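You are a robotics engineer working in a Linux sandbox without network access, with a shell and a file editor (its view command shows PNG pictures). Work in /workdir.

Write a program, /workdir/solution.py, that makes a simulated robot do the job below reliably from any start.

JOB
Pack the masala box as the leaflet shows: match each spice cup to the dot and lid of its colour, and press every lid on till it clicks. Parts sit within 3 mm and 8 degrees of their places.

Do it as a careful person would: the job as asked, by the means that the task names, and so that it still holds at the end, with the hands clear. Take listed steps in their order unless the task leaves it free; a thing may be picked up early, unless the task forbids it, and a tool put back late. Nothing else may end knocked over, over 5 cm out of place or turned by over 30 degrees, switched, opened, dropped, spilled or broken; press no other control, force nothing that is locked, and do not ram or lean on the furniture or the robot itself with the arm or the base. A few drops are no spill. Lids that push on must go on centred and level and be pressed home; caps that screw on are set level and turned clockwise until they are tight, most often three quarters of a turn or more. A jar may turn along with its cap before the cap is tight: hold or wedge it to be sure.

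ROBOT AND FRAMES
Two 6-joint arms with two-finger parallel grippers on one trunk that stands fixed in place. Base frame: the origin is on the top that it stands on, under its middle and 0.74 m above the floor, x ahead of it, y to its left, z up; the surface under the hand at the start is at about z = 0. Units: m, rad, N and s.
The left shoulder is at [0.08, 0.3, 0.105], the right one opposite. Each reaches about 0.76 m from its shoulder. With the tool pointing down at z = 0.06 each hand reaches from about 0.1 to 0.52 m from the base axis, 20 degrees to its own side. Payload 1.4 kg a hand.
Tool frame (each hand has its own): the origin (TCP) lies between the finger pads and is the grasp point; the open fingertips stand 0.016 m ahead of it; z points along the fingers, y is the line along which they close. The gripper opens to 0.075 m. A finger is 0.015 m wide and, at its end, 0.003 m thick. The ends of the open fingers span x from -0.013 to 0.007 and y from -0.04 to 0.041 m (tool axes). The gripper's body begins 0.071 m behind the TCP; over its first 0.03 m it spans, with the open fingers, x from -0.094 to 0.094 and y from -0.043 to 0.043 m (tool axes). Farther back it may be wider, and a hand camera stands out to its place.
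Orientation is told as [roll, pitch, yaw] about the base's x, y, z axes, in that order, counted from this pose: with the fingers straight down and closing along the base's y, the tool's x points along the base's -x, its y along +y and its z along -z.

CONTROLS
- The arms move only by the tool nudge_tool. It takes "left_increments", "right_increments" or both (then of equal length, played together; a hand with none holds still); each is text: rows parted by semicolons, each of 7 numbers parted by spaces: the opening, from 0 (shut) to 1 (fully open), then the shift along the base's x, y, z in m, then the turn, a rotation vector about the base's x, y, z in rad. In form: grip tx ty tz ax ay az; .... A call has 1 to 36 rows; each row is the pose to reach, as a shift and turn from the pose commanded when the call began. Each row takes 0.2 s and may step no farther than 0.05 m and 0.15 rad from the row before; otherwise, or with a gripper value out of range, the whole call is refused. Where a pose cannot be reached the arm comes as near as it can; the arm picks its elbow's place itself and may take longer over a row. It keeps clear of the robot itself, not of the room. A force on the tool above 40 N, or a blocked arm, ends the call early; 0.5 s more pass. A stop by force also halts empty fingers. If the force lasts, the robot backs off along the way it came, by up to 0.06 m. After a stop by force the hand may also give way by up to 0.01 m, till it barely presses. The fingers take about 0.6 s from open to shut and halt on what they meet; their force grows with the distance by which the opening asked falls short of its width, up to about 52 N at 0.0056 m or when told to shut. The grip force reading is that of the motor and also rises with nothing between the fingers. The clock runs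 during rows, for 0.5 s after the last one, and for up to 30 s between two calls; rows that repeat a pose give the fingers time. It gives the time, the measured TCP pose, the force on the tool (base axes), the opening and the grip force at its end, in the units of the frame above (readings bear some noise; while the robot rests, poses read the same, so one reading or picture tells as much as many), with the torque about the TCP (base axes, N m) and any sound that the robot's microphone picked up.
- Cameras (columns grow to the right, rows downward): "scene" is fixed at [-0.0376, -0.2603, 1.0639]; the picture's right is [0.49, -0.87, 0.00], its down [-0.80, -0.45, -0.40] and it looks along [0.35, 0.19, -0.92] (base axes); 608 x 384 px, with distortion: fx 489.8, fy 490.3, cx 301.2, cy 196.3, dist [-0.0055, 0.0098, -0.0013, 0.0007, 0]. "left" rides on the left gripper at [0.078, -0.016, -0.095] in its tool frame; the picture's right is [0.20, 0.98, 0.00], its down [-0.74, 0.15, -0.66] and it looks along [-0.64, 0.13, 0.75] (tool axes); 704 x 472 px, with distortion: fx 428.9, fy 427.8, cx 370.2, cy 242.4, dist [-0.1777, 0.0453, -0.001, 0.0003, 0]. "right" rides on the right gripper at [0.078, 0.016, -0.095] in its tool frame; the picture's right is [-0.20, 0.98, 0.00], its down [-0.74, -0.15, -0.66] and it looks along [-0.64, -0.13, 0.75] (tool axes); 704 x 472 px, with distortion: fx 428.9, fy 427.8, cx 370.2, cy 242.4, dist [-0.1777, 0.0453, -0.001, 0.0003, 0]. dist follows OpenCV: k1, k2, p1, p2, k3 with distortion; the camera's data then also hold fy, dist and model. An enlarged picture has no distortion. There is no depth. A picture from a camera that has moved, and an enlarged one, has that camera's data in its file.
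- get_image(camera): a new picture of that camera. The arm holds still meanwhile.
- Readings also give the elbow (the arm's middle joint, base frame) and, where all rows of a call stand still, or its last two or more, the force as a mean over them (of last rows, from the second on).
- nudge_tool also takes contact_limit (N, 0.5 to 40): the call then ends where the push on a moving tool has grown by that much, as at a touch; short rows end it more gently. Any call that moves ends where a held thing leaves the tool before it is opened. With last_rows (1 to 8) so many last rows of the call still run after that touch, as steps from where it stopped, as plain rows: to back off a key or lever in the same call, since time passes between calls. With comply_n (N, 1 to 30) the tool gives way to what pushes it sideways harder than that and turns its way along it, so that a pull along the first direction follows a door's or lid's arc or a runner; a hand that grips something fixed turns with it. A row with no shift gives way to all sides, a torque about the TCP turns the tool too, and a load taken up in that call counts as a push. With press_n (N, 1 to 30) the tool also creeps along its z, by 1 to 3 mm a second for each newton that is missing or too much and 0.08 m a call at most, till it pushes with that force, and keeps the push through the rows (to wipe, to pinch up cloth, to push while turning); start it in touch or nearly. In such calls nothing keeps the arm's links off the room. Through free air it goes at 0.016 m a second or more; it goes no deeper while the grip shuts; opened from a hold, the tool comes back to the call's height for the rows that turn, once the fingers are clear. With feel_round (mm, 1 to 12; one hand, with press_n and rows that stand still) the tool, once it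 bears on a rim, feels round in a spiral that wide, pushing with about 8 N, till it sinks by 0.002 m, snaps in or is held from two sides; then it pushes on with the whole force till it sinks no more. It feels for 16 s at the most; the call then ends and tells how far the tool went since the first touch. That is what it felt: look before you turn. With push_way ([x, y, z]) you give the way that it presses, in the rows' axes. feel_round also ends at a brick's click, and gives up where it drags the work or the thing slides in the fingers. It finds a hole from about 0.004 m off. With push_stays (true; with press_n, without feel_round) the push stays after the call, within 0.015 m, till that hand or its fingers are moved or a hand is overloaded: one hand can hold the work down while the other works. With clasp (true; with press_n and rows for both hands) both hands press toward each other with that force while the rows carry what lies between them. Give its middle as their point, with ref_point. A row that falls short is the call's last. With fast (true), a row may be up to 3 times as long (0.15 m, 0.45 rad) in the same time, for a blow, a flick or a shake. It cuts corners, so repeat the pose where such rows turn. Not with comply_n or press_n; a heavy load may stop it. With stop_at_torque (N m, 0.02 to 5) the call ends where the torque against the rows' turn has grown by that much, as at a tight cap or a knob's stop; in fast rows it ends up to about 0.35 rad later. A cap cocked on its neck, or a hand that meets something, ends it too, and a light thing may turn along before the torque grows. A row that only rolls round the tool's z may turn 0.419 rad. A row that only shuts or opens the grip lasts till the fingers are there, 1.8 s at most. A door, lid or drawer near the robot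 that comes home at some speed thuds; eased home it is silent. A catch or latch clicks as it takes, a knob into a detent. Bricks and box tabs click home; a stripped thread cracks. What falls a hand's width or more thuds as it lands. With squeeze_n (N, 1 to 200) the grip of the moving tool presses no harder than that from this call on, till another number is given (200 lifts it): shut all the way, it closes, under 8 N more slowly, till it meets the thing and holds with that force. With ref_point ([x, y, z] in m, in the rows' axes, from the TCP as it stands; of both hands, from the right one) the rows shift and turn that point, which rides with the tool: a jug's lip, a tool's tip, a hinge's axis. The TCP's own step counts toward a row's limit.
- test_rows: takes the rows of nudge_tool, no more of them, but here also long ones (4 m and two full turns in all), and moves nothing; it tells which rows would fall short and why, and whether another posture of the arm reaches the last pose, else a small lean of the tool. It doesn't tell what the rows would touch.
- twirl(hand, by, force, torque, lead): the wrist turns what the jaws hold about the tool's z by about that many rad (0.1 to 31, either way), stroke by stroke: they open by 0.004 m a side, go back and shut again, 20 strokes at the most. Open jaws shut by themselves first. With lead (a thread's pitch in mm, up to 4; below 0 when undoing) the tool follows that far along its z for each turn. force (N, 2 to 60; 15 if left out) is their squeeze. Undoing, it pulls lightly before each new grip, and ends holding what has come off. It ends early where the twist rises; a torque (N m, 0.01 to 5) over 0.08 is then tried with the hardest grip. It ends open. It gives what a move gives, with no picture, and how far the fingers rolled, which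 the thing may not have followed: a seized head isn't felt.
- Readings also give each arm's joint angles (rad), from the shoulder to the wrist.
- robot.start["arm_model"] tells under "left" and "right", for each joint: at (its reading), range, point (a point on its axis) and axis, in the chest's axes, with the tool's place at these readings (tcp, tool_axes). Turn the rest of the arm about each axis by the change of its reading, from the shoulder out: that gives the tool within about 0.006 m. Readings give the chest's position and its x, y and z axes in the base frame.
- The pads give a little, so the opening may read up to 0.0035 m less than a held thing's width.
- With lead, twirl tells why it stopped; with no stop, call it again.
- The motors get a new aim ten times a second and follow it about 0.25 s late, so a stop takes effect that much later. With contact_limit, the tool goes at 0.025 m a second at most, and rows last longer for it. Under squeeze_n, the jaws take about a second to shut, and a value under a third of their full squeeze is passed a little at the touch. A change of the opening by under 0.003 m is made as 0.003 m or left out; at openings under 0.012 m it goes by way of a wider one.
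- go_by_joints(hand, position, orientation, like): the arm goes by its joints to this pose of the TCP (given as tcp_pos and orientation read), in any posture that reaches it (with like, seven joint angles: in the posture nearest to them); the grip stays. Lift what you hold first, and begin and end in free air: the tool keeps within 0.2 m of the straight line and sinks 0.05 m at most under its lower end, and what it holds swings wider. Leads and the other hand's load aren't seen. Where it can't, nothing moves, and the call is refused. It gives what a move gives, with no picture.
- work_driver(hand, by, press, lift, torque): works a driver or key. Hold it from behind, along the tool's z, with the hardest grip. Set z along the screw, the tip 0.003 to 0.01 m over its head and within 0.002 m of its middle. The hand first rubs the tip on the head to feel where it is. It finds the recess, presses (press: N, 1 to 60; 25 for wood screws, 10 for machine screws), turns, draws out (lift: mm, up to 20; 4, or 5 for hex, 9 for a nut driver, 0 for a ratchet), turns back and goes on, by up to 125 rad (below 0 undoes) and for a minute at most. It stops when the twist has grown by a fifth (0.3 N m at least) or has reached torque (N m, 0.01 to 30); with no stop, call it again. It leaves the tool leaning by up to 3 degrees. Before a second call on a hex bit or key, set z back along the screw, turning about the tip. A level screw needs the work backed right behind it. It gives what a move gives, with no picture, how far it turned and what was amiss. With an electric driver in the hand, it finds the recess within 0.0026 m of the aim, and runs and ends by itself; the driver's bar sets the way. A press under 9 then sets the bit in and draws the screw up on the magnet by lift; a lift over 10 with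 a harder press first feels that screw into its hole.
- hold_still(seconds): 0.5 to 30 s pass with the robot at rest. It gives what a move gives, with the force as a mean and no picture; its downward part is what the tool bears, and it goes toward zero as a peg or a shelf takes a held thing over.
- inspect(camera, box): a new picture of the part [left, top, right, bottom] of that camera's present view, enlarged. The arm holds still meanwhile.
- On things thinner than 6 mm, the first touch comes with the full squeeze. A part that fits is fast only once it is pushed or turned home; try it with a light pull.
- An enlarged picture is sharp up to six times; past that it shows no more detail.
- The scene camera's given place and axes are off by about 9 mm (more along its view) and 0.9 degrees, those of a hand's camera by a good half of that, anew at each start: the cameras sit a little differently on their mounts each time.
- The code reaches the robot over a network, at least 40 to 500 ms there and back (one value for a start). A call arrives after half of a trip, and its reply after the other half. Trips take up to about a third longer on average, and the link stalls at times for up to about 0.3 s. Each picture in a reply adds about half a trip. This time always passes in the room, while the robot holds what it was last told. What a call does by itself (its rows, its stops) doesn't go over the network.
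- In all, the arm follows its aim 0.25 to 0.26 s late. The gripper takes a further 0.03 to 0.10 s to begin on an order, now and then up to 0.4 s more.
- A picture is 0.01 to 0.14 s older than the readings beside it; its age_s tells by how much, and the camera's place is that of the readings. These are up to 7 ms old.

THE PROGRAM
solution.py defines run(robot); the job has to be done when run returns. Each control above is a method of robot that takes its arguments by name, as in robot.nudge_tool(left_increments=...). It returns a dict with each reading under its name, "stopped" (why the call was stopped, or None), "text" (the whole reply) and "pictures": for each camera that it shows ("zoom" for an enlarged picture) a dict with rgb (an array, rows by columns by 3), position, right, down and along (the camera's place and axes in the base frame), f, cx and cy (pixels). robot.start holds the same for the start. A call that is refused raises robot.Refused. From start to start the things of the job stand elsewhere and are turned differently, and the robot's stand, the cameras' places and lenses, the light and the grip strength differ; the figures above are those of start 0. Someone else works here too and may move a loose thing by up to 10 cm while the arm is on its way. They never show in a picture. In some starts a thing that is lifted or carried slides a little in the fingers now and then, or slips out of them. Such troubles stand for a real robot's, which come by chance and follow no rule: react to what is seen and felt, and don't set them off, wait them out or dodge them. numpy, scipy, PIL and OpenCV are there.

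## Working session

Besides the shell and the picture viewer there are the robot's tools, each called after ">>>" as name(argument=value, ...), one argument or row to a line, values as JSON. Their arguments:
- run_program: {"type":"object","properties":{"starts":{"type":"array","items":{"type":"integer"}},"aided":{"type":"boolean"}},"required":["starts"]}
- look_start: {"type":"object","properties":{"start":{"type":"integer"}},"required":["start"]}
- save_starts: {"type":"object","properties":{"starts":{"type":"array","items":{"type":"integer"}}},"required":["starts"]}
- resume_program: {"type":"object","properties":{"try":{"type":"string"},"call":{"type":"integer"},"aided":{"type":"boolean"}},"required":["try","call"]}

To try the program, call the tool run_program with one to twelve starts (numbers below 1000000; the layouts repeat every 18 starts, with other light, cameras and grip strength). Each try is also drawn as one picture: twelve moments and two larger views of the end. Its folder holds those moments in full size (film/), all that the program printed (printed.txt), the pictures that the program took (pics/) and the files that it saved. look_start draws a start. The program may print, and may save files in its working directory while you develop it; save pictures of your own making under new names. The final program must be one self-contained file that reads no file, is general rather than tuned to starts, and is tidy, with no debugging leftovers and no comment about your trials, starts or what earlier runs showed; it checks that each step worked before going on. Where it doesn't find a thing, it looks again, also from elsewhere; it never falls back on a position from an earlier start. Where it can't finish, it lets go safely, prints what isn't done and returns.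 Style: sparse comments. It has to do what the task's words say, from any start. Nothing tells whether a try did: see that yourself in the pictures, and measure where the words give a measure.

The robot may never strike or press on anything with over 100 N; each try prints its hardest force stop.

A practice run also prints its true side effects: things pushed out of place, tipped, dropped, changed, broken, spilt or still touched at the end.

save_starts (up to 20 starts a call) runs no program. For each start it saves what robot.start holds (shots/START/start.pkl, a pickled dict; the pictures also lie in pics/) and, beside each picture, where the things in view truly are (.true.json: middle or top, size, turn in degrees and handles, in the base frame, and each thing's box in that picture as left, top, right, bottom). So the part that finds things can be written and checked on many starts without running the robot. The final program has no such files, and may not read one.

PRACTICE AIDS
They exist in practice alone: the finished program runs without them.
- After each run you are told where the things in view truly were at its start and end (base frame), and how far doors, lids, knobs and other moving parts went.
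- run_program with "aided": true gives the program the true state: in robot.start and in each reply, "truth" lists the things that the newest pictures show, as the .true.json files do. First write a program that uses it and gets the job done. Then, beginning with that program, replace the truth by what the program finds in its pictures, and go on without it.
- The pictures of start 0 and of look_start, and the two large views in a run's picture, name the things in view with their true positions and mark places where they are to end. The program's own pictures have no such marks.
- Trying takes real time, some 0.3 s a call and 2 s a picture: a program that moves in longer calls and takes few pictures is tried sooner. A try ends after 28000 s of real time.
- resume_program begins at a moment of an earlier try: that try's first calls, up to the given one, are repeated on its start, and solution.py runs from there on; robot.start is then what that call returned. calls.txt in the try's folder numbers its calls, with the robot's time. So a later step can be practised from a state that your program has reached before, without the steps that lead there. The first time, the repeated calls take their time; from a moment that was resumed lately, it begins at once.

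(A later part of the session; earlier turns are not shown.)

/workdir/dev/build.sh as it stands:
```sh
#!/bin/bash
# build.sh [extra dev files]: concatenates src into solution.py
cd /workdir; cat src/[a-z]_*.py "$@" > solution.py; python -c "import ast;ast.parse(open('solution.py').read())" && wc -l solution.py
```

```bash
cd /workdir && cat src/f_space.py src/g_world.py src/h_arm.py
```

```text
# ---------------------------------------------------------------- room to move

def hull(hand, width):
    """Balls (x, y, z, radius) that fill the hand."""
    balls = [[0.083, -0.016 * SIDE[hand], -0.11, 0.02], [0.045, 0, -0.11, 0.02], [-0.044, 0, -0.17, 0.045]]
    balls += [[x, y, -0.094, 0.023] for x in (-0.075, -0.035, 0.005) for y in (-0.023, 0.023)]
    for z in (0.0147, 0.011, 0.007, 0.002, -0.004, -0.012, -0.022, -0.034, -0.048, -0.06):
        back, thick = (np.interp(-z, -FINGER[:, 0], FINGER[:, k]) for k in (1, 2))
        balls += [[x, s * (width + thick) / 2, z, thick / 2] for s in (1, -1)
                  for x in np.linspace(back + thick / 2, FINGER_FRONT - thick / 2, 5)]
    return np.array(balls)


def skin(kind, T):
    """Points (as balls) on the rim and underside of a part."""
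    a = np.linspace(0, 2 * np.pi, 30, endpoint=False)
    out = np.c_[np.cos(a), np.sin(a), 0 * a]
    body = shape_of(kind).drums[0]
    pts = [k * body.radius * out for k in (0.3, 0.55, 0.8, 1)] + [body.radius * out + body.top * UP]
    return np.pad(apply(T, np.vstack(pts)), ((0, 0), (0, 1)))


def slab(top):
    return np.array([[0, 0, 0, 0, 0, 1, 2.0, -1, top, 0, 1]])


def fixtures(box):
    """The table, the robot's own feet and pole, and the leaflet that leans behind the box."""
    posts = [[x, y, 0, 0, 0, 1, r, 0, top, 0, 1] for x, y, r, top in
             [(0.06, 0.3, 0.06, 0.165), (0.06, -0.3, 0.06, 0.165), (0, 0, 0.035, 1.0), (0, 0, 0.07, 0.03)]]
    leaflet = [box[0, 3] + 0.183, box[1, 3], 0.135, *unit([1, 0, -0.52]), 0.24, 0, 0.02, 0, 1]
    return np.vstack([slab(0.005), posts, leaflet])


def clearance(balls, T, S):
    """For each pose of the balls, their least distance from the solids."""
    centre = T[..., :3, 3].reshape(-1, 3)
    S = np.vstack([slab(-0.5), S[norm(S[:, None, :2] - centre[:, :2]).min(1) - S[:, 6] < 0.2]])
    pts = balls[:, :3] @ T[..., :3, :3].swapaxes(-1, -2) + T[..., None, :3, 3]
    z = pts @ S[:, 3:6].T - (S[:, :3] * S[:, 3:6]).sum(1)
    square = (pts ** 2).sum(-1)[..., None] - 2 * pts @ S[:, :3].T + (S[:, :3] ** 2).sum(1)
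    side = np.sqrt(np.maximum(square - z * z, 0)) - S[:, 6]
    side = np.where((S[:, 9] > 0) & (S[:, 6] > 0.05), abs(side + 0.001) - 0.001, side)
    end = np.maximum(S[:, 7] - z, z - S[:, 8])
    gap = np.where((side > 0) & (end > 0), np.hypot(side, end), np.maximum(side, end))
    return (gap.min(-1) - balls[:, 3]).min(-1)


def to_polar(hand, T):
    """The wrist's reach and bearing, the tool's height, and its yaw (from that bearing), pitch and roll."""
    R = T[:3, :3] @ DOWN
    w = T[:3, 3] - R @ HAND - [0.06, 0.3 * SIDE[hand], 0]
    bearing = np.arctan2(w[1], w[0])
    return np.r_[norm(w[:2]), bearing, T[2, 3], Rotation.from_matrix(rz(-bearing) @ R).as_euler('ZYX')]


def from_polar(hand, c):
    R = rz(c[1] + c[3]) @ ry(c[4]) @ rx(c[5])
    xy = rz(c[1])[:2, 0] * c[0] + (R @ HAND)[:2] + [0.06, 0.3 * SIDE[hand]]
    return pose(R @ DOWN, [*xy, c[2]])


def sweep(hand, a, b, step):
    """Poses from polar a (left out) to polar b, no more than step apart."""
    probe = [from_polar(hand, c) for c in np.linspace(a, b, 7)]
    moves = np.array([between(A, B) for A, B in zip(probe, probe[1:])])
    count = int(np.ceil(6 * max(norm(moves[:, 3:]).max() / step, norm(moves[:, :3]).max() / 0.11, 0.01)))
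    return [from_polar(hand, c) for c in np.linspace(a, b, count + 1)[1:]]


def line(A, B, step, turn=0.11):
    x = between(A, B)
    count = int(np.ceil(max(norm(x[3:]) / step, norm(x[:3]) / turn, 0.01)))
    return [moved(A, x * k / count) for k in range(1, count + 1)]


def route(model, balls, A, B, S, margin):
    """Polar corners of the lowest way up from A, across and down to B, and by how much it falls short of the margin."""
    hand, a, b = model.hand, to_polar(model.hand, A), to_polar(model.hand, B)
    crowd = np.vstack([S, slab(BOARD + 0.04)])

    def raised(c, level):
        tries = [[c[0] + out, c[1], max(level, c[2]), *c[3:]] for out in sorted(np.arange(-28, 13) * 0.005, key=abs)]
        T = np.array([from_polar(hand, t) for t in tries])
        ok = (model.ease(T) > min(0.04, model.ease(from_polar(hand, c)) - 1e-6))
        return np.array(tries[np.argmax(ok * 2 + (clearance(balls, T, S[S[:, 8] > 0.15]) > margin))])

    def shortfall(start, end, solid, need):
        T = np.array([from_polar(hand, start)] + sweep(hand, start, end, 0.012))
        return max(need - clearance(balls, T, solid).min(), 0.0) + (model.ease(T[1:]).min() < 0)

    need_a, need_b = np.minimum(clearance(balls, np.array([A, B]), S) - 0.002, 0.01)
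    best = (None, np.inf)
    for level in np.arange(min(a[2], b[2]), 0.24, 0.008):
        way = [a, raised(a, level), raised(b, level), b]
        short = shortfall(*way[:2], S, need_a) + shortfall(*way[1:3], crowd, margin) + shortfall(*way[2:], S, need_b)
        if short < best[1] - 0.001 or short == 0:
            best = (way, short)
        if short == 0:
            break
    return best


# ---------------------------------------------------------------- what is known of the table

PARTS = [(kind, colour) for kind in ('cup', 'lid') for colour in COLOURS] + [('cover', None), ('spoon', None)]
MIDDLE = {'cup': 0.018, 'lid': 0.0046, 'cover': 0.035, 'spoon': 0.05}
Sighting = namedtuple('Sighting', 'name T proof sharpness')


def body_of(name):
    return joined(shape_of('spoon'), shape_of('stub')) if name[0] == 'spoon' else shape_of(*name)


def middle_of(name, T):
    return apply(T, MIDDLE[name[0]] * UP)


def overlap(a, b):
    reach = [shape_of(s.name[0]).drums[0].radius for s in (a, b)]
    return norm((middle_of(a.name, a.T) - middle_of(b.name, b.T))[:2]) < max(reach) + 0.2 * min(reach)


class World:
    def __init__(self, box):
        self.box = box
        self.fixed = fixtures(box)
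        self.low, self.high = box[:2, 3] - [0.35, 0.55], box[:2, 3] + [0.2, 0.55]
        self.surveyed = False
        self.packed = set()
        self.sightings = []
        self.loose, self.last_seen = {}, {}
        self.cells = grid(*[np.arange(a, b, 0.005) for a, b in zip(self.low, self.high)])
        self.ground = 0.0

    def solids(self, without=None):
        loose = [solids(body_of(name), T) for name, T in self.loose.items() if name != without]
        inside = [solids(shape_of(*name), self.goal(name)) for name in self.packed if name != without]
        return np.vstack([self.fixed, solids(shape_of('box'), self.box), *loose, *inside])

    def obstacles(self, without=None):
        return np.vstack([self.solids(without), slab(0.005 if self.surveyed else TALLEST)])

    def goal(self, name):
        return self.box @ shift(*place_of(name))

    def leads(self, view, wanted):
        """Names and places that are worth a fit in this picture; the wanted part may also lie in or on the box."""
        area = (self.low, self.high)
        found = [((kind, c), p) for c in COLOURS for p in spots(view, c, *area) for kind in ('cup', 'lid')]
        found += [(('cover', None), p) for p in cover_spots(view, *area)]
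        found += [(('spoon', None), np.r_[p[:2], BOARD + MIDDLE['spoon']]) for p in spoon_spots(view, *area)]
        for name, p in found:
            for foot in (0, 0.008, 0.04) if name == wanted else (0,):
                q = view.level(p, BOARD + foot + MIDDLE[name[0]])
                if name not in self.packed and (norm(q[:2] - self.box[:2, 3]) < 0.11) == (foot > 0):
                    yield name, q

    def observe(self, view, reach, wanted=None):
        """Fits the loose parts within reach of a camera and updates the sightings; returns the wanted part's fit."""
        def in_range(p):
            return norm(p - view.eye) < reach and view.sees(p[None])[0] and not hidden(p[None], view.eye, self.fixed, 0)

        old = [s for s in self.sightings if in_range(middle_of(s.name, s.T))]
        tasks = [(s.name, middle_of(s.name, s.T), s) for s in old]
        for name, p in self.leads(view, wanted):
            if in_range(p) and not any(name == other and norm(p - q) < 0.02 for other, q, _ in tasks):
                tasks.append((name, p, None))
        self.sightings = [s for s in self.sightings if not any(s is o for o in old)]
        S, fits = self.solids(), []
        for name, p, before in tasks:
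            others = S[norm(S[:, :2] - p[:2]) > (0.07 if name[0] == 'cover' else 0.035)]
            f = match(view, name, p, others, before and before.T)
            new = Sighting(name, f.T, f.proof, f.proof / norm(p - view.eye) ** 2)
            good = f.quality > (0.3 if name[0] == 'spoon' else 0.42) and f.seen > 0.35
            fits += [f] * (good and name == wanted)
            if before and good and overlap(new, before):
                faded = before._replace(sharpness=0.7 * before.sharpness)
                sharper = max(new, faded, key=lambda s: s.sharpness)
                self.sightings.append(sharper._replace(proof=0.7 * before.proof + new.proof))
                continue
            if good:
                self.sightings.append(new)
            if before and outline(view, body_of(name), before.T, others).seen < 0.7:
                self.sightings.append(before)
        self.resolve()
        self.map_ground(view)
        fits = [f for f in fits if wanted in self.loose and norm((f.T - self.loose[wanted])[:3, 3]) < 0.02]
        return max(fits, key=lambda f: f.proof, default=None)

    def resolve(self):
        """Of sightings that exclude each other, the best proven one counts."""
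        chosen = []
        for s in sorted(self.sightings, key=lambda s: -s.proof):
            if s.name not in self.packed and not any(s.name == c.name or overlap(s, c) for c in chosen):
                chosen.append(s)
        self.loose = {s.name: s.T for s in chosen}
        self.last_seen.update({name: T[:3, 3] for name, T in self.loose.items()})

    def forget(self, name):
        gone = Sighting(name, self.loose[name], 0, 0) if name in self.loose else None
        self.sightings = [s for s in self.sightings if s.name != name and not (gone and overlap(s, gone))]
        self.resolve()

    def expect(self, name, T):
        self.forget(name)
        self.sightings.append(Sighting(name, T, 1.0, 0.0))
        self.resolve()

    def map_ground(self, view):
        """Notes where the bare board and the bare table show."""
        maps = [top_view(view, [view.odds[k]], self.low, self.high, z, 0.005)[0][0] for k, z in SURFACES]
        self.ground = np.maximum(self.ground, maps)

    def still_free(self, view, spot, radius, others):
        """Whether a spot looks bare; if not, it is struck off the map."""
        pts = spot[:3, 3] + radius * np.array([p for p in grid(*[np.linspace(-1, 1, 13)] * 2, [0]) if norm(p) <= 1])
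        pts = pts[view.sees(pts) & ~hidden(pts, view.eye, np.vstack([self.solids(), others]), 0.004)]
        if len(pts) < 10 or sample(view.odds[len(PAINTS):].max(0), view.project(pts)).mean() > 0.6:
            return True
        self.ground[:, (norm(self.cells - spot[:2, 3]) < radius).reshape(self.ground.shape[1:])] = 0
        return False

    def free_spots(self, name):
        """Level places where a part can stand with room around it."""
        radius, S = shape_of(name[0]).drums[0].radius, self.solids(name)
        S = S[(S[:, 8] > 0.006) & (S[:, 5] > 0.5)]
        room = (norm(self.cells[:, None] - S[:, :2]) - S[:, 6]).min(1) - radius
        found = []
        for seen, (_, z) in zip(self.ground, SURFACES):
            ok = (cv2.filter2D(seen, -1, disc(radius + 0.012, 0.005)).ravel() > 0.9) & (room > 0.012)
            found.append(np.c_[self.cells[ok], np.full(ok.sum(), z), room[ok]])
        return np.vstack(found)


# ---------------------------------------------------------------- moving an arm

class Mishap(Exception):
    """A step went wrong in a way that a fresh look may mend."""


Load = namedtuple('Load', 'name T')
ROWS = 18


class Link:
    """The robot, with its latest readings."""

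    def __init__(self, robot):
        self.robot, self.reply, self.clicks = robot, robot.start, 0

    def act(self, control, **arguments):
        self.reply = getattr(self.robot, control)(**arguments)
        self.clicks += any(row.startswith('heard') and ('snap' in row or 'click' in row)
                           for row in self.reply['text'].splitlines())
        return self.reply

    def picture(self, camera):
        return self.robot.get_image(camera=camera)['pictures'][camera]


class Arm:
    def __init__(self, link, hand):
        self.link, self.hand = link, hand
        self.model, self.mount, self.grey = Model(hand), MOUNT[hand], GREY
        self.opening = OPEN
        self.load = None

    @property
    def joints(self):
        return ik(self.hand, read_pose(self.link.reply, self.hand))

    @property
    def T(self):
        return self.model.tool(self.joints)

    @property
    def width(self):
        return self.link.reply[self.hand + '_width']

    @property
    def lean(self):
        axis = self.load.T[:3, 2]
        return np.array([np.arctan2(-axis[0], -axis[2]), np.arcsin(axis[1])])

    def held(self):
        return solids(shape_of(*self.load.name), self.T @ self.load.T) if self.load else NOTHING

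    def balls(self):
        if self.load is None:
            return hull(self.hand, self.opening)
        return np.vstack([hull(self.hand, self.width), skin(self.load.name[0], self.load.T)])

    def rows(self, poses):
        """The rows that lead through these true poses, counted from where the hand is."""
        aims = [fk(self.hand, self.model.joints(T)) for T in poses]
        if not np.isfinite(aims).all():
            raise Mishap('a pose is out of reach')
        here = read_pose(self.link.reply, self.hand)
        moves = [between(here, T) for A, B in zip([here] + aims, aims) for T in line(A, B, 0.048, 0.125)]
        text = '; '.join(' '.join('%.5f' % v for v in (self.opening / OPEN, *x[3:], *x[:3])) for x in moves)
        return {self.hand + '_increments': text}

    def reaches(self, poses):
        return 'fall short' not in self.link.robot.test_rows(**self.rows(poses))['text']

    def follow(self, poses, **options):
        for first in range(0, len(poses), ROWS):
            stopped = self.link.act('nudge_tool', **self.rows(poses[first:first + ROWS]), **options)['stopped']
            if self.load and not self.holds():
                raise Mishap('it slipped out of the fingers')
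            if stopped:
                raise Mishap(stopped)

    def holds(self):
        reply, grip = self.link.reply, GRIPS[self.load.name[0]]
        return self.width > 0.4 * grip.width and reply[self.hand + '_grasp_force'] > 3 and 'left the tool' not in reply['text']

    def glide(self, T, step=0.015):
        self.follow(line(self.T, T, step))

    def settle(self, T, point=np.zeros(3), within=0.0007, tries=3):
        """Corrects what friction and sag have left at a point (tool axes), and returns the distance that remains."""
        for tried in range(tries + 1):
            gap = norm(apply(self.T, point) - apply(T, point))
            if tried == tries or gap < within and norm(between(self.T, T)[:3]) < 0.015:
                return gap
            self.follow([T])

    def travel(self, T, S, margin=0.022, land=True):
        corners, short = route(self.model, self.balls(), self.T, T, S, margin)
        if short > 0.7 * margin:
            raise Mishap('there is no free way')
        poses = []
        for a, b in zip(corners, corners[1:] if land else corners[1:3]):
            if norm(b - a) > 1e-6:
                poses += poses[-1:] + sweep(self.hand, a, b, 0.03 if self.load else 0.04)
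        self.follow(poses)

    def grip(self, opening, **options):
        self.opening = opening
        self.follow([self.T] * 2, **options)

    def snap(self):
        view = View(self.link.picture(self.hand))
        view.joints, view.width = self.joints, self.width
        return self.place_view(view)

    def place_view(self, view):
        view.T = self.model.tool(view.joints) @ self.mount
        view.mask_fingers(self.mount, view.width)
        classify(view, self.grey)
        return view

    def viewpoint(self, target, S, distance, slant, turn=0.0, margin=0.025):
        """A free pose that shows the target from about this distance and slant, with the hand turned by about turn."""
        ray = self.mount[:3, :3] @ unit([0, -0.17, 1])
        ways = grid(np.arange(-1.75, 1.8, 0.25), np.arange(-0.4, 0.65, 0.1), [0.85, 1, 1.15, 1.4, 1.7])
        R = np.array([tool_axes(heading(self.hand, target) + yaw, pitch) for yaw, pitch, _ in ways])
        T = np.tile(np.eye(4), (len(ways), 1, 1))
        T[:, :3, :3], T[:, :3, 3] = R, target - (R @ ray) * distance * ways[:, 2:] - R @ self.mount[:3, 3]
        cost = abs(np.arccos(-(R @ ray)[:, 2]) - slant) + 1.5 * abs(ways[:, 2] - 1) + 0.5 * abs(ways[:, 0] - turn)
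        order = [k for k, ease in zip(np.argsort(cost), self.model.ease(T[np.argsort(cost)])) if ease > 0.1]
        return next((T[k] for k in order if clearance(self.balls(), T[k], S) > margin), None)

    def rest_pose(self):
        side = SIDE[self.hand]
        return pose(tool_axes(0.7 * side, 0.15), [0.26, 0.47 * side, 0.17])
```

```bash
cd /workdir && cat src/i_plan.py src/j_scout.py src/k_job.py dev/trace.py
```

```text
# ---------------------------------------------------------------- choosing grasps

# height: of the pads on the part; approach, release: openings; hover, entry: heights over the part's place.
Grip = namedtuple('Grip', 'height width approach release squeeze hover entry')
GRIPS = {'cup': Grip(0.024, 0.052, 0.07, 0.057, 25, 0.046, 0.009),
         'lid': Grip(0.0195, 0.014, 0.036, 0.028, 40, 0.014, 0.009),
         'cover': Grip(0.046, 0.027, 0.05, 0.045, 200, 0.02, 0.012),
         'spoon': Grip(0.079, 0.025, 0.045, 0.042, 20, 0.033, 0.028)}
LEANS = np.radians(grid([-45, -32, -20, -8, 5, 13, 20, 26, 32, 42, 52], [0]))
SPOON_LEANS = np.radians(grid([0, 10, 20, 30], [-24, -12, 0, 12, 24]))
STANDING = np.radians([-30, 38])
LOOK = shift(0, 0, -0.055)
Plan = namedtuple('Plan', 'cost arm lean yaw spot', defaults=(None,) * 4)


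def grasp(kind, yaw, lean):
    """The tool's pose in a part's axes; lean is its pitch and roll."""
    R = rz(yaw) @ rx(lean[1]) @ tool_axes(0, lean[0])
    return pose(R, GRIPS[kind].height * UP - R @ PAD)


def lifted(T, height):
    return shift(0, 0, height) @ T


def first_lift(kind):
    return 0.032 if kind == 'spoon' else 0.018


def rate(arm, kind, P, S, leans, hover=None, shunned=()):
    """For each lean, the cost and the yaw of the best way to take a part at P, or to lower it there from hover."""
    grip, facing = GRIPS[kind], heading(arm.hand, P[:3, 3]) - np.arctan2(P[1, 0], P[0, 0])
    yaws = np.zeros(1) if kind == 'spoon' else facing + np.radians(np.arange(-110, 111, 10))
    T = np.array([[P @ grasp(kind, yaw, lean) for yaw in yaws] for lean in leans])
    if hover is None:
        ease = arm.model.ease(np.array([T, lifted(T, first_lift(kind)), T @ LOOK])).min(0)
        checks = [(grip.approach, T), (grip.approach, T @ shift(0, 0, -0.02)), (OPEN, T @ LOOK)]
    else:
        ease = arm.model.ease(np.array([T, lifted(T, max(hover, 0.022))])).min(0)
        checks = [(grip.release, T), (grip.release, lifted(T, 0.015))]
    room, ok = np.full(ease.shape, -1.0), ease > 0.02
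    if ok.any():
        room[ok] = np.min([clearance(hull(arm.hand, width), poses[ok], S) for width, poses in checks], 0)
    cost = (3 * ramp(ease, 0.2, 0.02) ** 2 + 4 * ramp(room, 0.01, 0.001) ** 2 + 0.3 * abs(yaws - facing)
            + 2 * norm(leans - [0.25, 0])[:, None])
    for hand, bad in shunned:
        alike = (norm(T[..., :3, 3] - bad[:3, 3]) < 0.02) & ((T[..., :3, :3] * bad[:3, :3]).sum((-1, -2)) > 2.85)
        cost += 3 * alike * (hand == arm.hand)
    cost[room <= 0.001] = np.inf
    return cost.min(1), yaws[cost.argmin(1)]


def rate_place(world, arm, name, leans):
    cost, yaw = rate(arm, name[0], world.goal(name), world.obstacles(name), leans, GRIPS[name[0]].hover)
    return np.where((leans[:, 0] > -0.25) & (leans[:, 0] < STANDING[1]), cost, np.inf), yaw


def rate_spot(world, arm, name, leans, spot):
    """A steeply held part is set down leaning a little, and rights itself."""
    return rate(arm, name[0], spot, world.obstacles(name), np.clip(leans, *STANDING), 0.02)


def likely_spots(world, name, arms, near, count=6):
    """A few free spots, well apart, that these arms reach easily."""
    free = world.free_spots(name)
    rank = ramp(free[:, 3], 0.05, 0.012) + norm(free[:, :2] - near[:2]) + norm(free[:, :2] - world.box[:2, 3])
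    for arm in arms:
        rank += 10 * np.maximum(abs(norm(free[:, :2] - [0.06, 0.3 * SIDE[arm.hand]]) - 0.32) - 0.08, 0)
    for _ in range(count * (len(free) > 0)):
        spot = shift(*free[rank.argmin(), :3])
        rank[norm(free[:, :2] - spot[:2, 3]) < 0.04] += 100
        yield spot


def make_plan(world, arms, name, shunned):
    """The best grasp that takes a part to its place or, failing that, to a spot from which one does."""
    kind, P, S = name[0], world.loose[name], world.obstacles(name)
    leans = SPOON_LEANS if kind == 'spoon' else LEANS
    picks = {arm: rate(arm, kind, P, S, leans, None, shunned) for arm in arms}
    places = {arm: rate_place(world, arm, name, leans)[0] for arm in arms}

    def best(arm, after, spot=None):
        cost = picks[arm][0] + after
        return Plan(cost.min(), arm, leans[cost.argmin()], picks[arm][1][cost.argmin()], spot)

    plans = [best(arm, places[arm]) for arm in arms]
    giver, taker = min(arms, key=lambda arm: picks[arm][0].min()), min(arms, key=lambda arm: places[arm].min())
    least = picks[giver][0].min() + places[taker].min() + 3
    if kind != 'spoon' and min(plan.cost for plan in plans) > least:
        for near in {giver, taker}:
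            for spot in likely_spots(world, name, {giver, near}, P[:3, 3], 4):
                onward = (rate(taker, kind, spot, S, leans)[0] + places[taker]).min()
                plans.append(best(giver, rate_spot(world, giver, name, leans, spot)[0] + min(onward, 12) + 2, spot))
    return min(plans, key=lambda plan: plan.cost)


# ---------------------------------------------------------------- getting to know the table

Shot = namedtuple('Shot', 'arm joints tool fit')
SURVEY = [(-0.17, -0.32), (0.02, -0.3), (-0.17, -0.08), (-0.17, 0.12), (0.02, 0.15), (0.02, 0.35), (-0.17, 0.35)]
ANYWHERE = np.array([[0.15, -0.5], [0.65, 0.5]])


def on_board(T):
    return pose(rz(np.arctan2(T[1, 0], T[0, 0])), [*T[:2, 3], BOARD])


def spot_box(view, low, high, packed=(), others=NOTHING):
    """The box's fit, searched for over an area."""
    score, T = find_box(view, low, high, packed)
    if score < 2:
        return Fit(T)
    if norm(T[:3, 3] - view.eye) > 0.6:
        return fit(view, box_shape(packed), T, 0.02, (0.01, 0.01, 0.003), (3, 2, 1.5, 1.2), others)
    return fit(view, box_shape(packed), T, 0.1, 0.02, (8, 6, 4, 3, 2, 1.5, 1.2), others)


def calibrate(arms, shots, box):
    """Fits the arms' models and the box's pose to all pictures of the box; returns that pose and the misfit."""
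    noise = np.diag(np.repeat([0.001, 0.0004], 3) ** 2)
    weights = [np.linalg.inv(np.linalg.cholesky(np.linalg.inv(s.fit.info + np.eye(6)) + noise)) for s in shots]

    def unpack(x):
        models = {arm: Model(arm.hand, Model.MEAN + Model.SPREAD * y) for arm, y in zip(arms, x[3:].reshape(2, -1))}
        return moved(box, 0.01 * np.r_[0, 0, x[:3], 0]), models

    def misfit(x):
        T, models = unpack(x)
        gaps = [w @ between(s.fit.T, s.tool @ inv(models[s.arm].tool(s.joints)) @ T) for s, w in zip(shots, weights)]
        return np.r_[np.ravel(gaps), x[3:]]

    result = least_squares(misfit, np.zeros(3 + 2 * len(Model.MEAN)), loss='soft_l1', f_scale=2)
    box, models = unpack(result.x)
    for arm in arms:
        arm.model = models[arm]
    return box, abs(result.fun).max()


class Scout:
    def __init__(self, robot):
        self.link = Link(robot)
        self.arms = [Arm(self.link, hand) for hand in SIDE]
        self.out = set(self.arms)
        self.world = None

    def obstacles(self):
        return self.world.obstacles() if self.world else slab(TALLEST)

    def nearer(self, p):
        return self.arms[int(p[1] < 0)]

    def clear(self, keep=None):
        """Takes the hands, all but one, to their resting places."""
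        for arm in self.arms:
            if arm in self.out and arm is not keep:
                arm.travel(arm.rest_pose(), self.obstacles())
        self.out = {keep}

    def look_at(self, arm, target, distance, slant, turn=0.0):
        T = arm.viewpoint(np.asarray(target), self.obstacles(), distance, slant, turn)
        if T is None:
            return None
        self.clear(arm)
        arm.opening = OPEN
        arm.travel(T, self.obstacles())
        return arm.snap()

    def box_pictures(self):
        if self.world is None:
            yield View(self.link.robot.start['pictures']['scene'])
        self.clear()
        yield View(self.link.picture('scene'))
        for y in (-0.1, 0.1, 0.3, -0.3):
            yield self.look_at(self.nearer([0.4, y]), [0.4, y, BOARD], 0.33, 0.6)

    def search_box(self, packed=()):
        for view in filter(None, self.box_pictures()):
            classify(view, find_grey([view]))
            found = spot_box(view, *ANYWHERE, packed)
            if found.quality > 0.45 and found.seen > 0.6:
                return on_board(found.T)
        raise Mishap('the box is not to be seen')

    def survey(self):
        """Calibrates both hands on the box and takes stock of the parts."""
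        self.world = world = World(self.search_box())
        shots, views = [], []
        for arm in sorted(self.arms, key=lambda arm: SIDE[arm.hand] * world.box[1, 3]):
            mine = [self.look_at(arm, world.box[:3, 3], 0.23, 0.6, turn) for turn in (-1.2, 0, 1.2)]
            self.learn(arm, list(filter(None, mine)), shots)
            targets = sorted((world.box[:3, 3] + [dx, dy, 0] for dx, dy in SURVEY), key=lambda p: abs(p[1]))
            mine += [self.look_at(arm, p, 0.33, 0.45) for p in targets if self.nearer(p) is arm]
            shots = self.learn(arm, list(filter(None, mine)), shots)
            views += [(arm, view) for view in mine if view]
        world.fixed = fixtures(world.box)
        for arm, view in views:
            world.observe(arm.place_view(view), 0.5)
        world.surveyed = True

    def learn(self, arm, views, shots):
        """Calibrates a hand's camera and arm from its pictures, and returns the shots with its own added."""
        arm.mount, arm.grey = find_mount(arm.hand, views), find_grey(views)
        centre = self.world.box[:2, 3]
        fits = [spot_box(arm.place_view(view), centre - 0.08, centre + 0.08) for view in views]
        mine = [Shot(arm, view.joints, view.T @ inv(arm.mount), f) for view, f in zip(views, fits)
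                if f.quality > 0.5 and f.seen > 0.5]
        self.world.box, misfit = calibrate(self.arms, shots + mine, self.world.box)
        if len(mine) < 2 or misfit > 6:
            raise Mishap('the pictures of the box do not agree')
        return shots + mine

    def see_box(self, view, others=NOTHING):
        """The box's pose as this picture shows it, or None."""
        world, shape = self.world, box_shape(self.world.packed)
        others = np.vstack([others, *(solids(body_of(name), T) for name, T in world.loose.items())])

        def refine(T):
            return fit(view, shape, T, (0.004, 0.004, 0.012), (0.003, 0.003, 0.0015), others=others)

        found = refine(world.box)
        if found.quality < 0.5:
            wide = spot_box(view, world.box[:2, 3] - 0.13, world.box[:2, 3] + 0.13, world.packed, others)
            starts = [on_board(wide.T), slide_match(view, shape, world.box, 0.02, others)[1]]
            found = max([found] + [refine(T) for T in starts], key=lambda f: f.proof)
        if found.quality < 0.38 or found.proof < 0.3:
            return None
        world.box = on_board(found.T)
        return found.T

    def find_box_again(self):
        for turn in (0, 0.8, -0.8):
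            centre = self.world.box[:3, 3]
            view = self.look_at(self.nearer(centre), centre + 0.02 * UP, 0.26, 0.5, turn)
            if view and self.see_box(view) is not None:
                return view
            if turn > 0:
                self.world.box = self.search_box(self.world.packed)
        raise Mishap('the box is not to be seen')

    def find(self, name):
        """Looks for a part whose place isn't known: where it was last, then all over, from changing sides."""
        world = self.world
        last = [world.last_seen[name]] if name in world.last_seen else []
        everywhere = [world.box[:3, 3] + [dx, dy, 0] for dx, dy in [(0, 0)] + SURVEY]
        everywhere.sort(key=lambda p: norm(p - last[0]) if last else p[1])
        for targets, turn in ((last, 0), (last, 0.8), (last, -0.8), (everywhere, 0.5), (everywhere, -0.5)):
            for p in targets:
                if name in world.loose:
                    return True
                view = self.look_at(self.nearer(p), p, 0.28, 0.45, turn)
                if view:
                    world.observe(view, 0.5, name)
        return name in world.loose


# ---------------------------------------------------------------- the job

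def levelled(T, height):
    """A pose without a lean too slight to be told, kept in place at this height."""
    lean = rot(unit(np.cross(UP, T[:3, 2])) * tilt(T))
    R = T[:3, :3] if tilt(T) > 0.06 else lean.T @ T[:3, :3]
    return pose(R, apply(T, height * UP) - height * R[:, 2])


def title(name):
    return 'the ' + ('%s %s' % name[::-1] if name[1] else 'glass lid' if name[0] == 'cover' else name[0])


class Job(Scout):
    def __init__(self, robot):
        super().__init__(robot)
        self.tried, self.shunned = [], []

    def sight(self, name):
        """Brings a hand before a part and looks at it; returns the plan and the pose in which to grasp."""
        world, kind, grip = self.world, name[0], GRIPS[name[0]]
        for _ in range(4):
            plan = make_plan(world, self.arms, name, self.shunned)
            if plan.cost == np.inf:
                raise Mishap('no hand reaches it')
            arm, hold = plan.arm, grasp(kind, plan.yaw, plan.lean)
            planned = world.loose[name] @ hold
            self.tried = [(arm.hand, planned)]
            self.clear(arm)
            arm.opening = OPEN
            arm.travel(planned @ LOOK, world.obstacles())
            found = world.observe(arm.snap(), 0.25, name)
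            if found is None:
                raise Mishap('it is not where it was')
            world.expect(name, levelled(found.T, grip.height))
            T = world.loose[name] @ hold
            gap, room = between(planned, T), clearance(hull(arm.hand, grip.approach), T, world.obstacles(name))
            if norm(gap[3:]) < 0.012 and norm(gap[:3]) < 0.2 and room > 0.001 and arm.model.ease(T) > 0.01:
                return plan, T
        raise Mishap('its place stays uncertain')

    def take(self, name):
        plan, T = self.sight(name)
        arm, kind, grip = plan.arm, name[0], GRIPS[name[0]]
        before, after = T @ shift(0, 0, -0.02), lifted(T, first_lift(kind))
        if not arm.reaches([before, T, after]):
            raise Mishap('the robot is in its own way')
        arm.opening = grip.approach
        arm.glide(before)
        arm.glide(T, 0.007)
        if arm.settle(T, within=0.001) > 0.003:
            raise Mishap('the hand does not get there')
        arm.grip(0.0, squeeze_n=grip.squeeze)
        if abs(arm.width - grip.width) > 0.005:
            raise Mishap('the grasp missed')
        arm.load = Load(name, inv(grasp(kind, 0, plan.lean)))
        self.world.forget(name)
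        arm.glide(after, 0.008)
        self.see_load(arm, arm.snap())
        return plan

    def see_load(self, arm, view):
        found = match_held(view, shape_of(*arm.load.name), arm.T, arm.T @ arm.load.T)
        if found.quality > 0.3:
            arm.load = arm.load._replace(T=inv(arm.T) @ found.T)
        return found

    def line_up(self, arm, spot=None):
        """Hovers the load over its place, or over a spot, and returns the tool's pose that sets it there."""
        world, name = self.world, arm.load.name
        hover = GRIPS[name[0]].hover if spot is None else 0.02
        goal, yaw, close = world.goal(name) if spot is None else spot, 0.0, False

        def aim():
            excess = arm.lean[0] - np.clip(arm.lean[0], *STANDING)
            return goal @ pose(rz(yaw) @ ry(excess), 0) @ inv(arm.load.T)

        for _ in range(6):
            if close:
                arm.glide(lifted(aim(), hover), 0.01)
            else:
                (cost,), (yaw,) = (rate_place(world, arm, name, arm.lean[None]) if spot is None else
                                   rate_spot(world, arm, name, arm.lean[None], spot))
                if cost == np.inf:
                    raise Mishap('it cannot be set there as it is held')
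                arm.travel(lifted(aim(), hover), world.obstacles(), land=False)
            before, view = aim(), arm.snap()
            self.see_load(arm, view)
            if spot is None:
                box = self.see_box(view, arm.held())
                if box is None:
                    raise Mishap('the box is not where it was')
                goal = box @ shift(*place_of(name))
            elif not close and not world.still_free(view, spot, shape_of(*name).drums[0].radius, arm.held()):
                raise Mishap('the spot is taken')
            jump = between(before, aim())
            if close and norm(jump[3:]) < 0.003 and norm(jump[:3]) < 0.05:
                return aim()
            close = norm(jump[3:]) < 0.02 and norm(jump[:3]) < 0.1
        raise Mishap('it does not stay lined up')

    def let_go(self, arm):
        grip, arm.load = GRIPS[arm.load.name[0]], None
        arm.grip(grip.release)
        arm.glide(lifted(arm.T, 0.022), 0.008)

    def set_down(self, arm, spot):
        name = arm.load.name
        arm.glide(lifted(self.line_up(arm, spot), -0.0005), 0.005)
        self.world.expect(name, spot)
        self.let_go(arm)

    def seat(self, arm):
        world, name = self.world, arm.load.name
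        for _ in range(3):
            T = self.line_up(arm)
            clicks, entry = self.link.clicks, lifted(T, GRIPS[name[0]].entry)
            arm.glide(entry, 0.008)
            if arm.settle(entry, arm.load.T[:3, 3], tries=4) > 0.002:
                raise Mishap('the hand does not get there')
            if name[0] in ('cup', 'spoon'):
                arm.glide(lifted(T, -0.0005), 0.004)
                break
            arm.follow([arm.T] * 12, press_n=28, push_way=[0, 0, -1])
            if self.link.clicks > clicks:
                break
            arm.glide(lifted(T, GRIPS[name[0]].hover), 0.008)
        else:
            raise Mishap('it does not click')
        self.let_go(arm)
        world.expect(name, world.goal(name))
        self.verify(arm, name)

    def verify(self, arm, name):
        world = self.world
        arm.opening = OPEN
        arm.glide(arm.T @ shift(0, 0, -0.035))
        view = arm.snap()
        box = self.see_box(view)
        if box is None:
            raise Mishap('the box is not where it was')
        goal, shape = box @ shift(*place_of(name)), shape_of(*name)
        found = fit(view, shape, goal, (0.1, 0.1, 0.02), 0.005, (6, 4, 3, 2, 1.5, 1.2), world.solids(name))
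        self.checked = (found, goal)
        off = apply(found.T, shape.drums[0].top * UP) - apply(goal, shape.drums[0].top * UP)
        if found.quality < 0.3 or norm(off) > 0.003 or tilt(inv(goal) @ found.T) > 0.1:
            raise Mishap('it does not sit right')
        world.packed.add(name)
        world.forget(name)

    def recover(self):
        """Frees the hands: what is still held is set down, and an empty hand backs off."""
        for arm in self.out - {None}:
            if arm.load and not arm.holds():
                self.world.last_seen[arm.load.name] = np.r_[arm.T[:2, 3], BOARD]
                arm.load = None
            if arm.load is None and arm.opening == 0:
                arm.grip(min(OPEN, arm.width + 0.008))
            ups = [lifted(arm.T, h) for h in (0.04, 0.03, 0.02, 0.01)]
            if arm.T[2, 3] < 0.1:
                arm.glide(next((T for T in ups if arm.model.ease(T) > 0.02), arm.T @ LOOK), 0.008)
            if arm.load:
                self.see_load(arm, arm.snap())
                name = arm.load.name
                spots = list(likely_spots(self.world, name, [arm], arm.T[:3, 3], 10))
                self.set_down(arm, min(spots, key=lambda s: rate_spot(self.world, arm, name, arm.lean[None], s)[0][0]))

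    def pack(self, name):
        """Brings one part to its place, over a free spot if need be; returns what stands in the way, if anything."""
        self.shunned, trouble = [], None
        for _ in range(8):
            try:
                if trouble:
                    self.recover()
                    self.find_box_again()
                if not self.find(name):
                    return 'it is nowhere to be seen'
                plan, trouble = self.take(name), None
                if plan.spot is not None:
                    self.set_down(plan.arm, plan.spot)
                    continue
                self.seat(plan.arm)
                return None
            except Mishap as mishap:
                self.shunned += self.tried
                self.tried, trouble = [], self.note(name, mishap)
        return trouble or 'no hand brings it to its place'

    def note(self, name, mishap):
        return str(mishap)

    def run(self):
        self.survey()
        for name in PARTS:
            trouble = self.pack(name)
            if trouble:
                print('Stopped at %s: %s.' % (title(name), trouble))
                break
        self.clear()


def run(robot):
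    Job(robot).run()


# dev tracing
import time as _time, pickle as _pickle, functools as _ft
np.set_printoptions(precision=1,suppress=True,linewidth=200)
_LOG=[]; _NP=[0]; _J=[None]
def _mm(x): return np.round(np.asarray(x)*1e3,1)
def _clock(): return '%6.1f'%_J[0].link.reply['clock']
def _wrap(owner,name,after):
    f=getattr(owner,name) if isinstance(owner,type) else owner[name]
    def g(*a,**k):
        r=f(*a,**k); after(r,*a,**k); return r
    if isinstance(owner,type): setattr(owner,name,g)
    else: owner[name]=g
def _act(r,self,control,**k):
    _LOG.append((control,k,{a:b for a,b in r.items() if a!='pictures'}))
    h=[x for x in SIDE if x+'_increments' in k]
    ex=[l for l in r['text'].split('\n') if not l.startswith(('left_','right_','chest','clock')) and 'joints allow' not in l]
    opt={a:b for a,b in k.items() if 'increments' not in a}
    if ex or r['stopped'] or opt:
        print(_clock(),'#%d'%len(_LOG),opt,r['stopped'],ex,*([np.array(r[h[0]+'_ft_force']),'w',_mm(r[h[0]+'_width']),r[h[0]+'_grasp_force']] if h else []))
def _pic(r,self,camera):
    _LOG.append(('get_image',camera,dict(r,rgb=None))); _NP[0]+=1
_wrap(Link,'act',_act); _wrap(Link,'picture',_pic)
def _f(f): return 'q%.2f s%.2f p%.2f'%(f.quality,f.seen,f.proof)
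_wrap(globals(),'calibrate',lambda r,*a:print(_clock(),'calibrate',len(a[1]),_mm(r[0][:3,3]),np.degrees(np.arctan2(r[0][1,0],r[0][0,0])).round(1),'%.1f'%r[1]))
_wrap(globals(),'make_plan',lambda p,w,arms,n,sh:print(_clock(),'PLAN',n,_mm(w.loose[n][:3,3]),'t%.0f'%np.degrees(tilt(w.loose[n])),'%.1f'%p.cost,p.arm.hand,np.degrees([*p.lean,p.yaw]).round(),None if p.spot is None else _mm(p.spot[:3,3])))
_F=[None]
def _keep(f,*a,**k): _F[0]=f
_wrap(globals(),'fit',_keep)
def _load(f,self,arm,view):
    T=inv(arm.T)@f.T; g=apply(T,GRIPS[arm.load.name[0]].height*UP)-PAD
    print(_clock(),'#%d'%len(_LOG),'load',arm.load.name[0],_f(f),'pt',_mm(g),'lean',np.degrees(arm.lean),'w',_mm(arm.width))
_wrap(Job,'see_load',_load)
_sb=Scout.see_box
def _see_box(self,view,others=NOTHING):
    old=self.world.box; r=_sb(self,view,others); print(_clock(),'box',_f(_F[0]),None if r is None else _mm(between(old,r))); return r
Scout.see_box=_see_box
_vf=Job.verify
def _verify(self,arm,name):
    self.checked=None
    try: _vf(self,arm,name)
    finally:
        if self.checked:
            f,g=self.checked; top=shape_of(*name).drums[0].top*UP
            print(_clock(),'#%d'%len(_LOG),'VERIFY',name,_f(f),_mm(apply(f.T,top)-apply(g,top)),'tilt %.1f'%np.degrees(tilt(inv(g)@f.T)))
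Job.verify=_verify
_wrap(World,'observe',lambda f,self,v,reach,w=None:w and print(_clock(),'#%d'%len(_LOG),'observe',w,f and (_f(f),_mm(f.T[:3,3]).tolist(),round(np.degrees(tilt(f.T))))))
_wrap(Job,'note',lambda r,self,n,m:print(_clock(),'#%d'%len(_LOG),'MISHAP',n,r))
def _settle(r,self,T,point=np.zeros(3),within=0.0007,tries=3):
    print(_clock(),'#%d'%len(_LOG),'  settled',_mm(apply(self.T,point)-apply(T,point)),_mm(between(T,self.T)[:3]))
_wrap(Arm,'settle',_settle)
_wrap(Scout,'survey',lambda r,self:print(_clock(),'surveyed; missing',[n for n in PARTS if n not in self.world.loose],'cpu %.0f'%_time.process_time()))
import sys as _sys
_out=open('trace.txt','w'); _print=print
def print(*a):
    _print(*a,file=_out,flush=True)
    if any(k in str(x) for x in a for k in ('MISHAP','Stopped','Not done','end cpu')): _print(*a)
def run(robot):
    _J[0]=job=Job(robot)
    try: job.run()
    finally:
        print(_clock(),'end cpu %.0f pics %d calls %d packed %d'%(_time.process_time(),_NP[0],len(_LOG),len(job.world.packed) if job.world else -1))
        _pickle.dump((_LOG,[(a.hand,a.model.x,a.mount,a.grey) for a in job.arms],job.world and job.world.box),open('log.pkl','wb'))
```

```bash
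cd /workdir && python - <<'E'
import re
p='src/g_world.py'; s=open(p).read()
s=s.replace("""            fits += [f] * (good and name == wanted)
""","""            if good and name == wanted:
                fits.append(f)
""")
open(p,'w').write(s)
p='src/i_plan.py'; s=open(p).read()
s=s.replace("for _ in range(count * (len(free) > 0)):","for _ in range(min(count, len(free))):")
open(p,'w').write(s)
E
dev/build.sh dev/trace.py; ls runs
```

```text
1554 solution.py
002_start6
003_start6
004_start9
005_start8
006_start12
007_start0
007_start11
008_start10
008_start13
008_start15
008_start2
008_start3
008_start4
008_start5
008_start8
009_start15
009_start8
010_start0
011_start15
011_start2
011_start3
011_start8
```

>>> run_program(
  starts=[8],
)

```text
start 8: the program ran to its end; ended at 708 s after 530 calls; force stops 0; side effects: db cover is still touched; picture: runs/012_start8/film.png
truly, at the start (base frame, m): turmeric cup middle [0.495, 0.4, 0.03], turned -90.0 degrees; chilli cup middle [0.4, 0.58, 0.03], turned -90.0 degrees; fennel cup middle [0.495, 0.49, 0.03], turned -90.0 degrees; salt cup middle [0.4, 0.4, 0.03], turned -90.0 degrees; mustard cup middle [0.495, 0.58, 0.03], turned -90.0 degrees; cumin cup middle [0.203, 0.509, 0.025], turned 76.0 degrees; coriander cup middle [0.407, 0.51, 0.03], turned 5.0 degrees; spice spoon middle [0.271, -0.13, 0.059], turned -90.0 degrees; spice cup lid middle [0.249, 0.291, 0.025], turned 49.0 degrees; spice cup lid middle [0.313, 0.478, 0.025], turned -172.0 degrees; spice cup lid middle [0.265, 0.05, 0.025], turned -90.0 degrees; spice cup lid middle [0.228, -0.029, 0.025], turned 1.0 degrees; spice cup lid middle [0.273, 0.151, 0.025], turned 83.0 degrees; spice cup lid middle [0.313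, 0.588, 0.025], turned -98.0 degrees; spice cup lid middle [0.207, 0.398, 0.021], turned 80.0 degrees; masala box lid middle [0.448, -0.119, 0.042], turned 6.0 degrees
truly, at the end (base frame, m): turmeric cup middle [0.431, 0.23, 0.034], turned -113.0 degrees; chilli cup middle [0.431, 0.166, 0.034], turned 132.0 degrees; fennel cup middle [0.485, 0.198, 0.034], turned -128.0 degrees; salt cup middle [0.485, 0.26, 0.034], turned -63.0 degrees; mustard cup middle [0.431, 0.293, 0.034], turned 165.0 degrees; cumin cup middle [0.377, 0.261, 0.034], turned 39.0 degrees; coriander cup middle [0.376, 0.198, 0.034], turned -25.0 degrees; spice spoon middle [0.271, -0.13, 0.059], turned -90.0 degrees; spice cup lid middle [0.431, 0.23, 0.058], turned 23.0 degrees; spice cup lid middle [0.431, 0.166, 0.058], turned 132.0 degrees; spice cup lid middle [0.485, 0.198, 0.058], turned -51.0 degrees; spice cup lid middle [0.485, 0.26, 0.058], turned 59.0 degrees; spice cup lid middle [0.431, 0.293, 0.058], turned 115.0 degrees; spice cup lid middle [0.377, 0.261, 0.058], turned -151.0 degrees; spice cup lid middle [0.376, 0.198, 0.058], turned 66.0 degrees; masala box lid middle [0.267, 0.469, 0.147], turned 123.0 degrees
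 472.2 #347 MISHAP ('cover', None) the box is not where it was
 504.4 #368 MISHAP ('cover', None) the box is not where it was
 538.0 #392 MISHAP ('cover', None) the box is not where it was
 573.4 #416 MISHAP ('cover', None) the box is not where it was
 604.6 #438 MISHAP ('cover', None) the box is not where it was
 637.5 #461 MISHAP ('cover', None) the box is not where it was
 670.5 #485 MISHAP ('cover', None) the box is not where it was
 703.3 #507 MISHAP ('cover', None) the box is not where it was
Stopped at the glass lid: the box is not where it was.
 708.5 end cpu 114 pics 144 calls 508 packed 14
```

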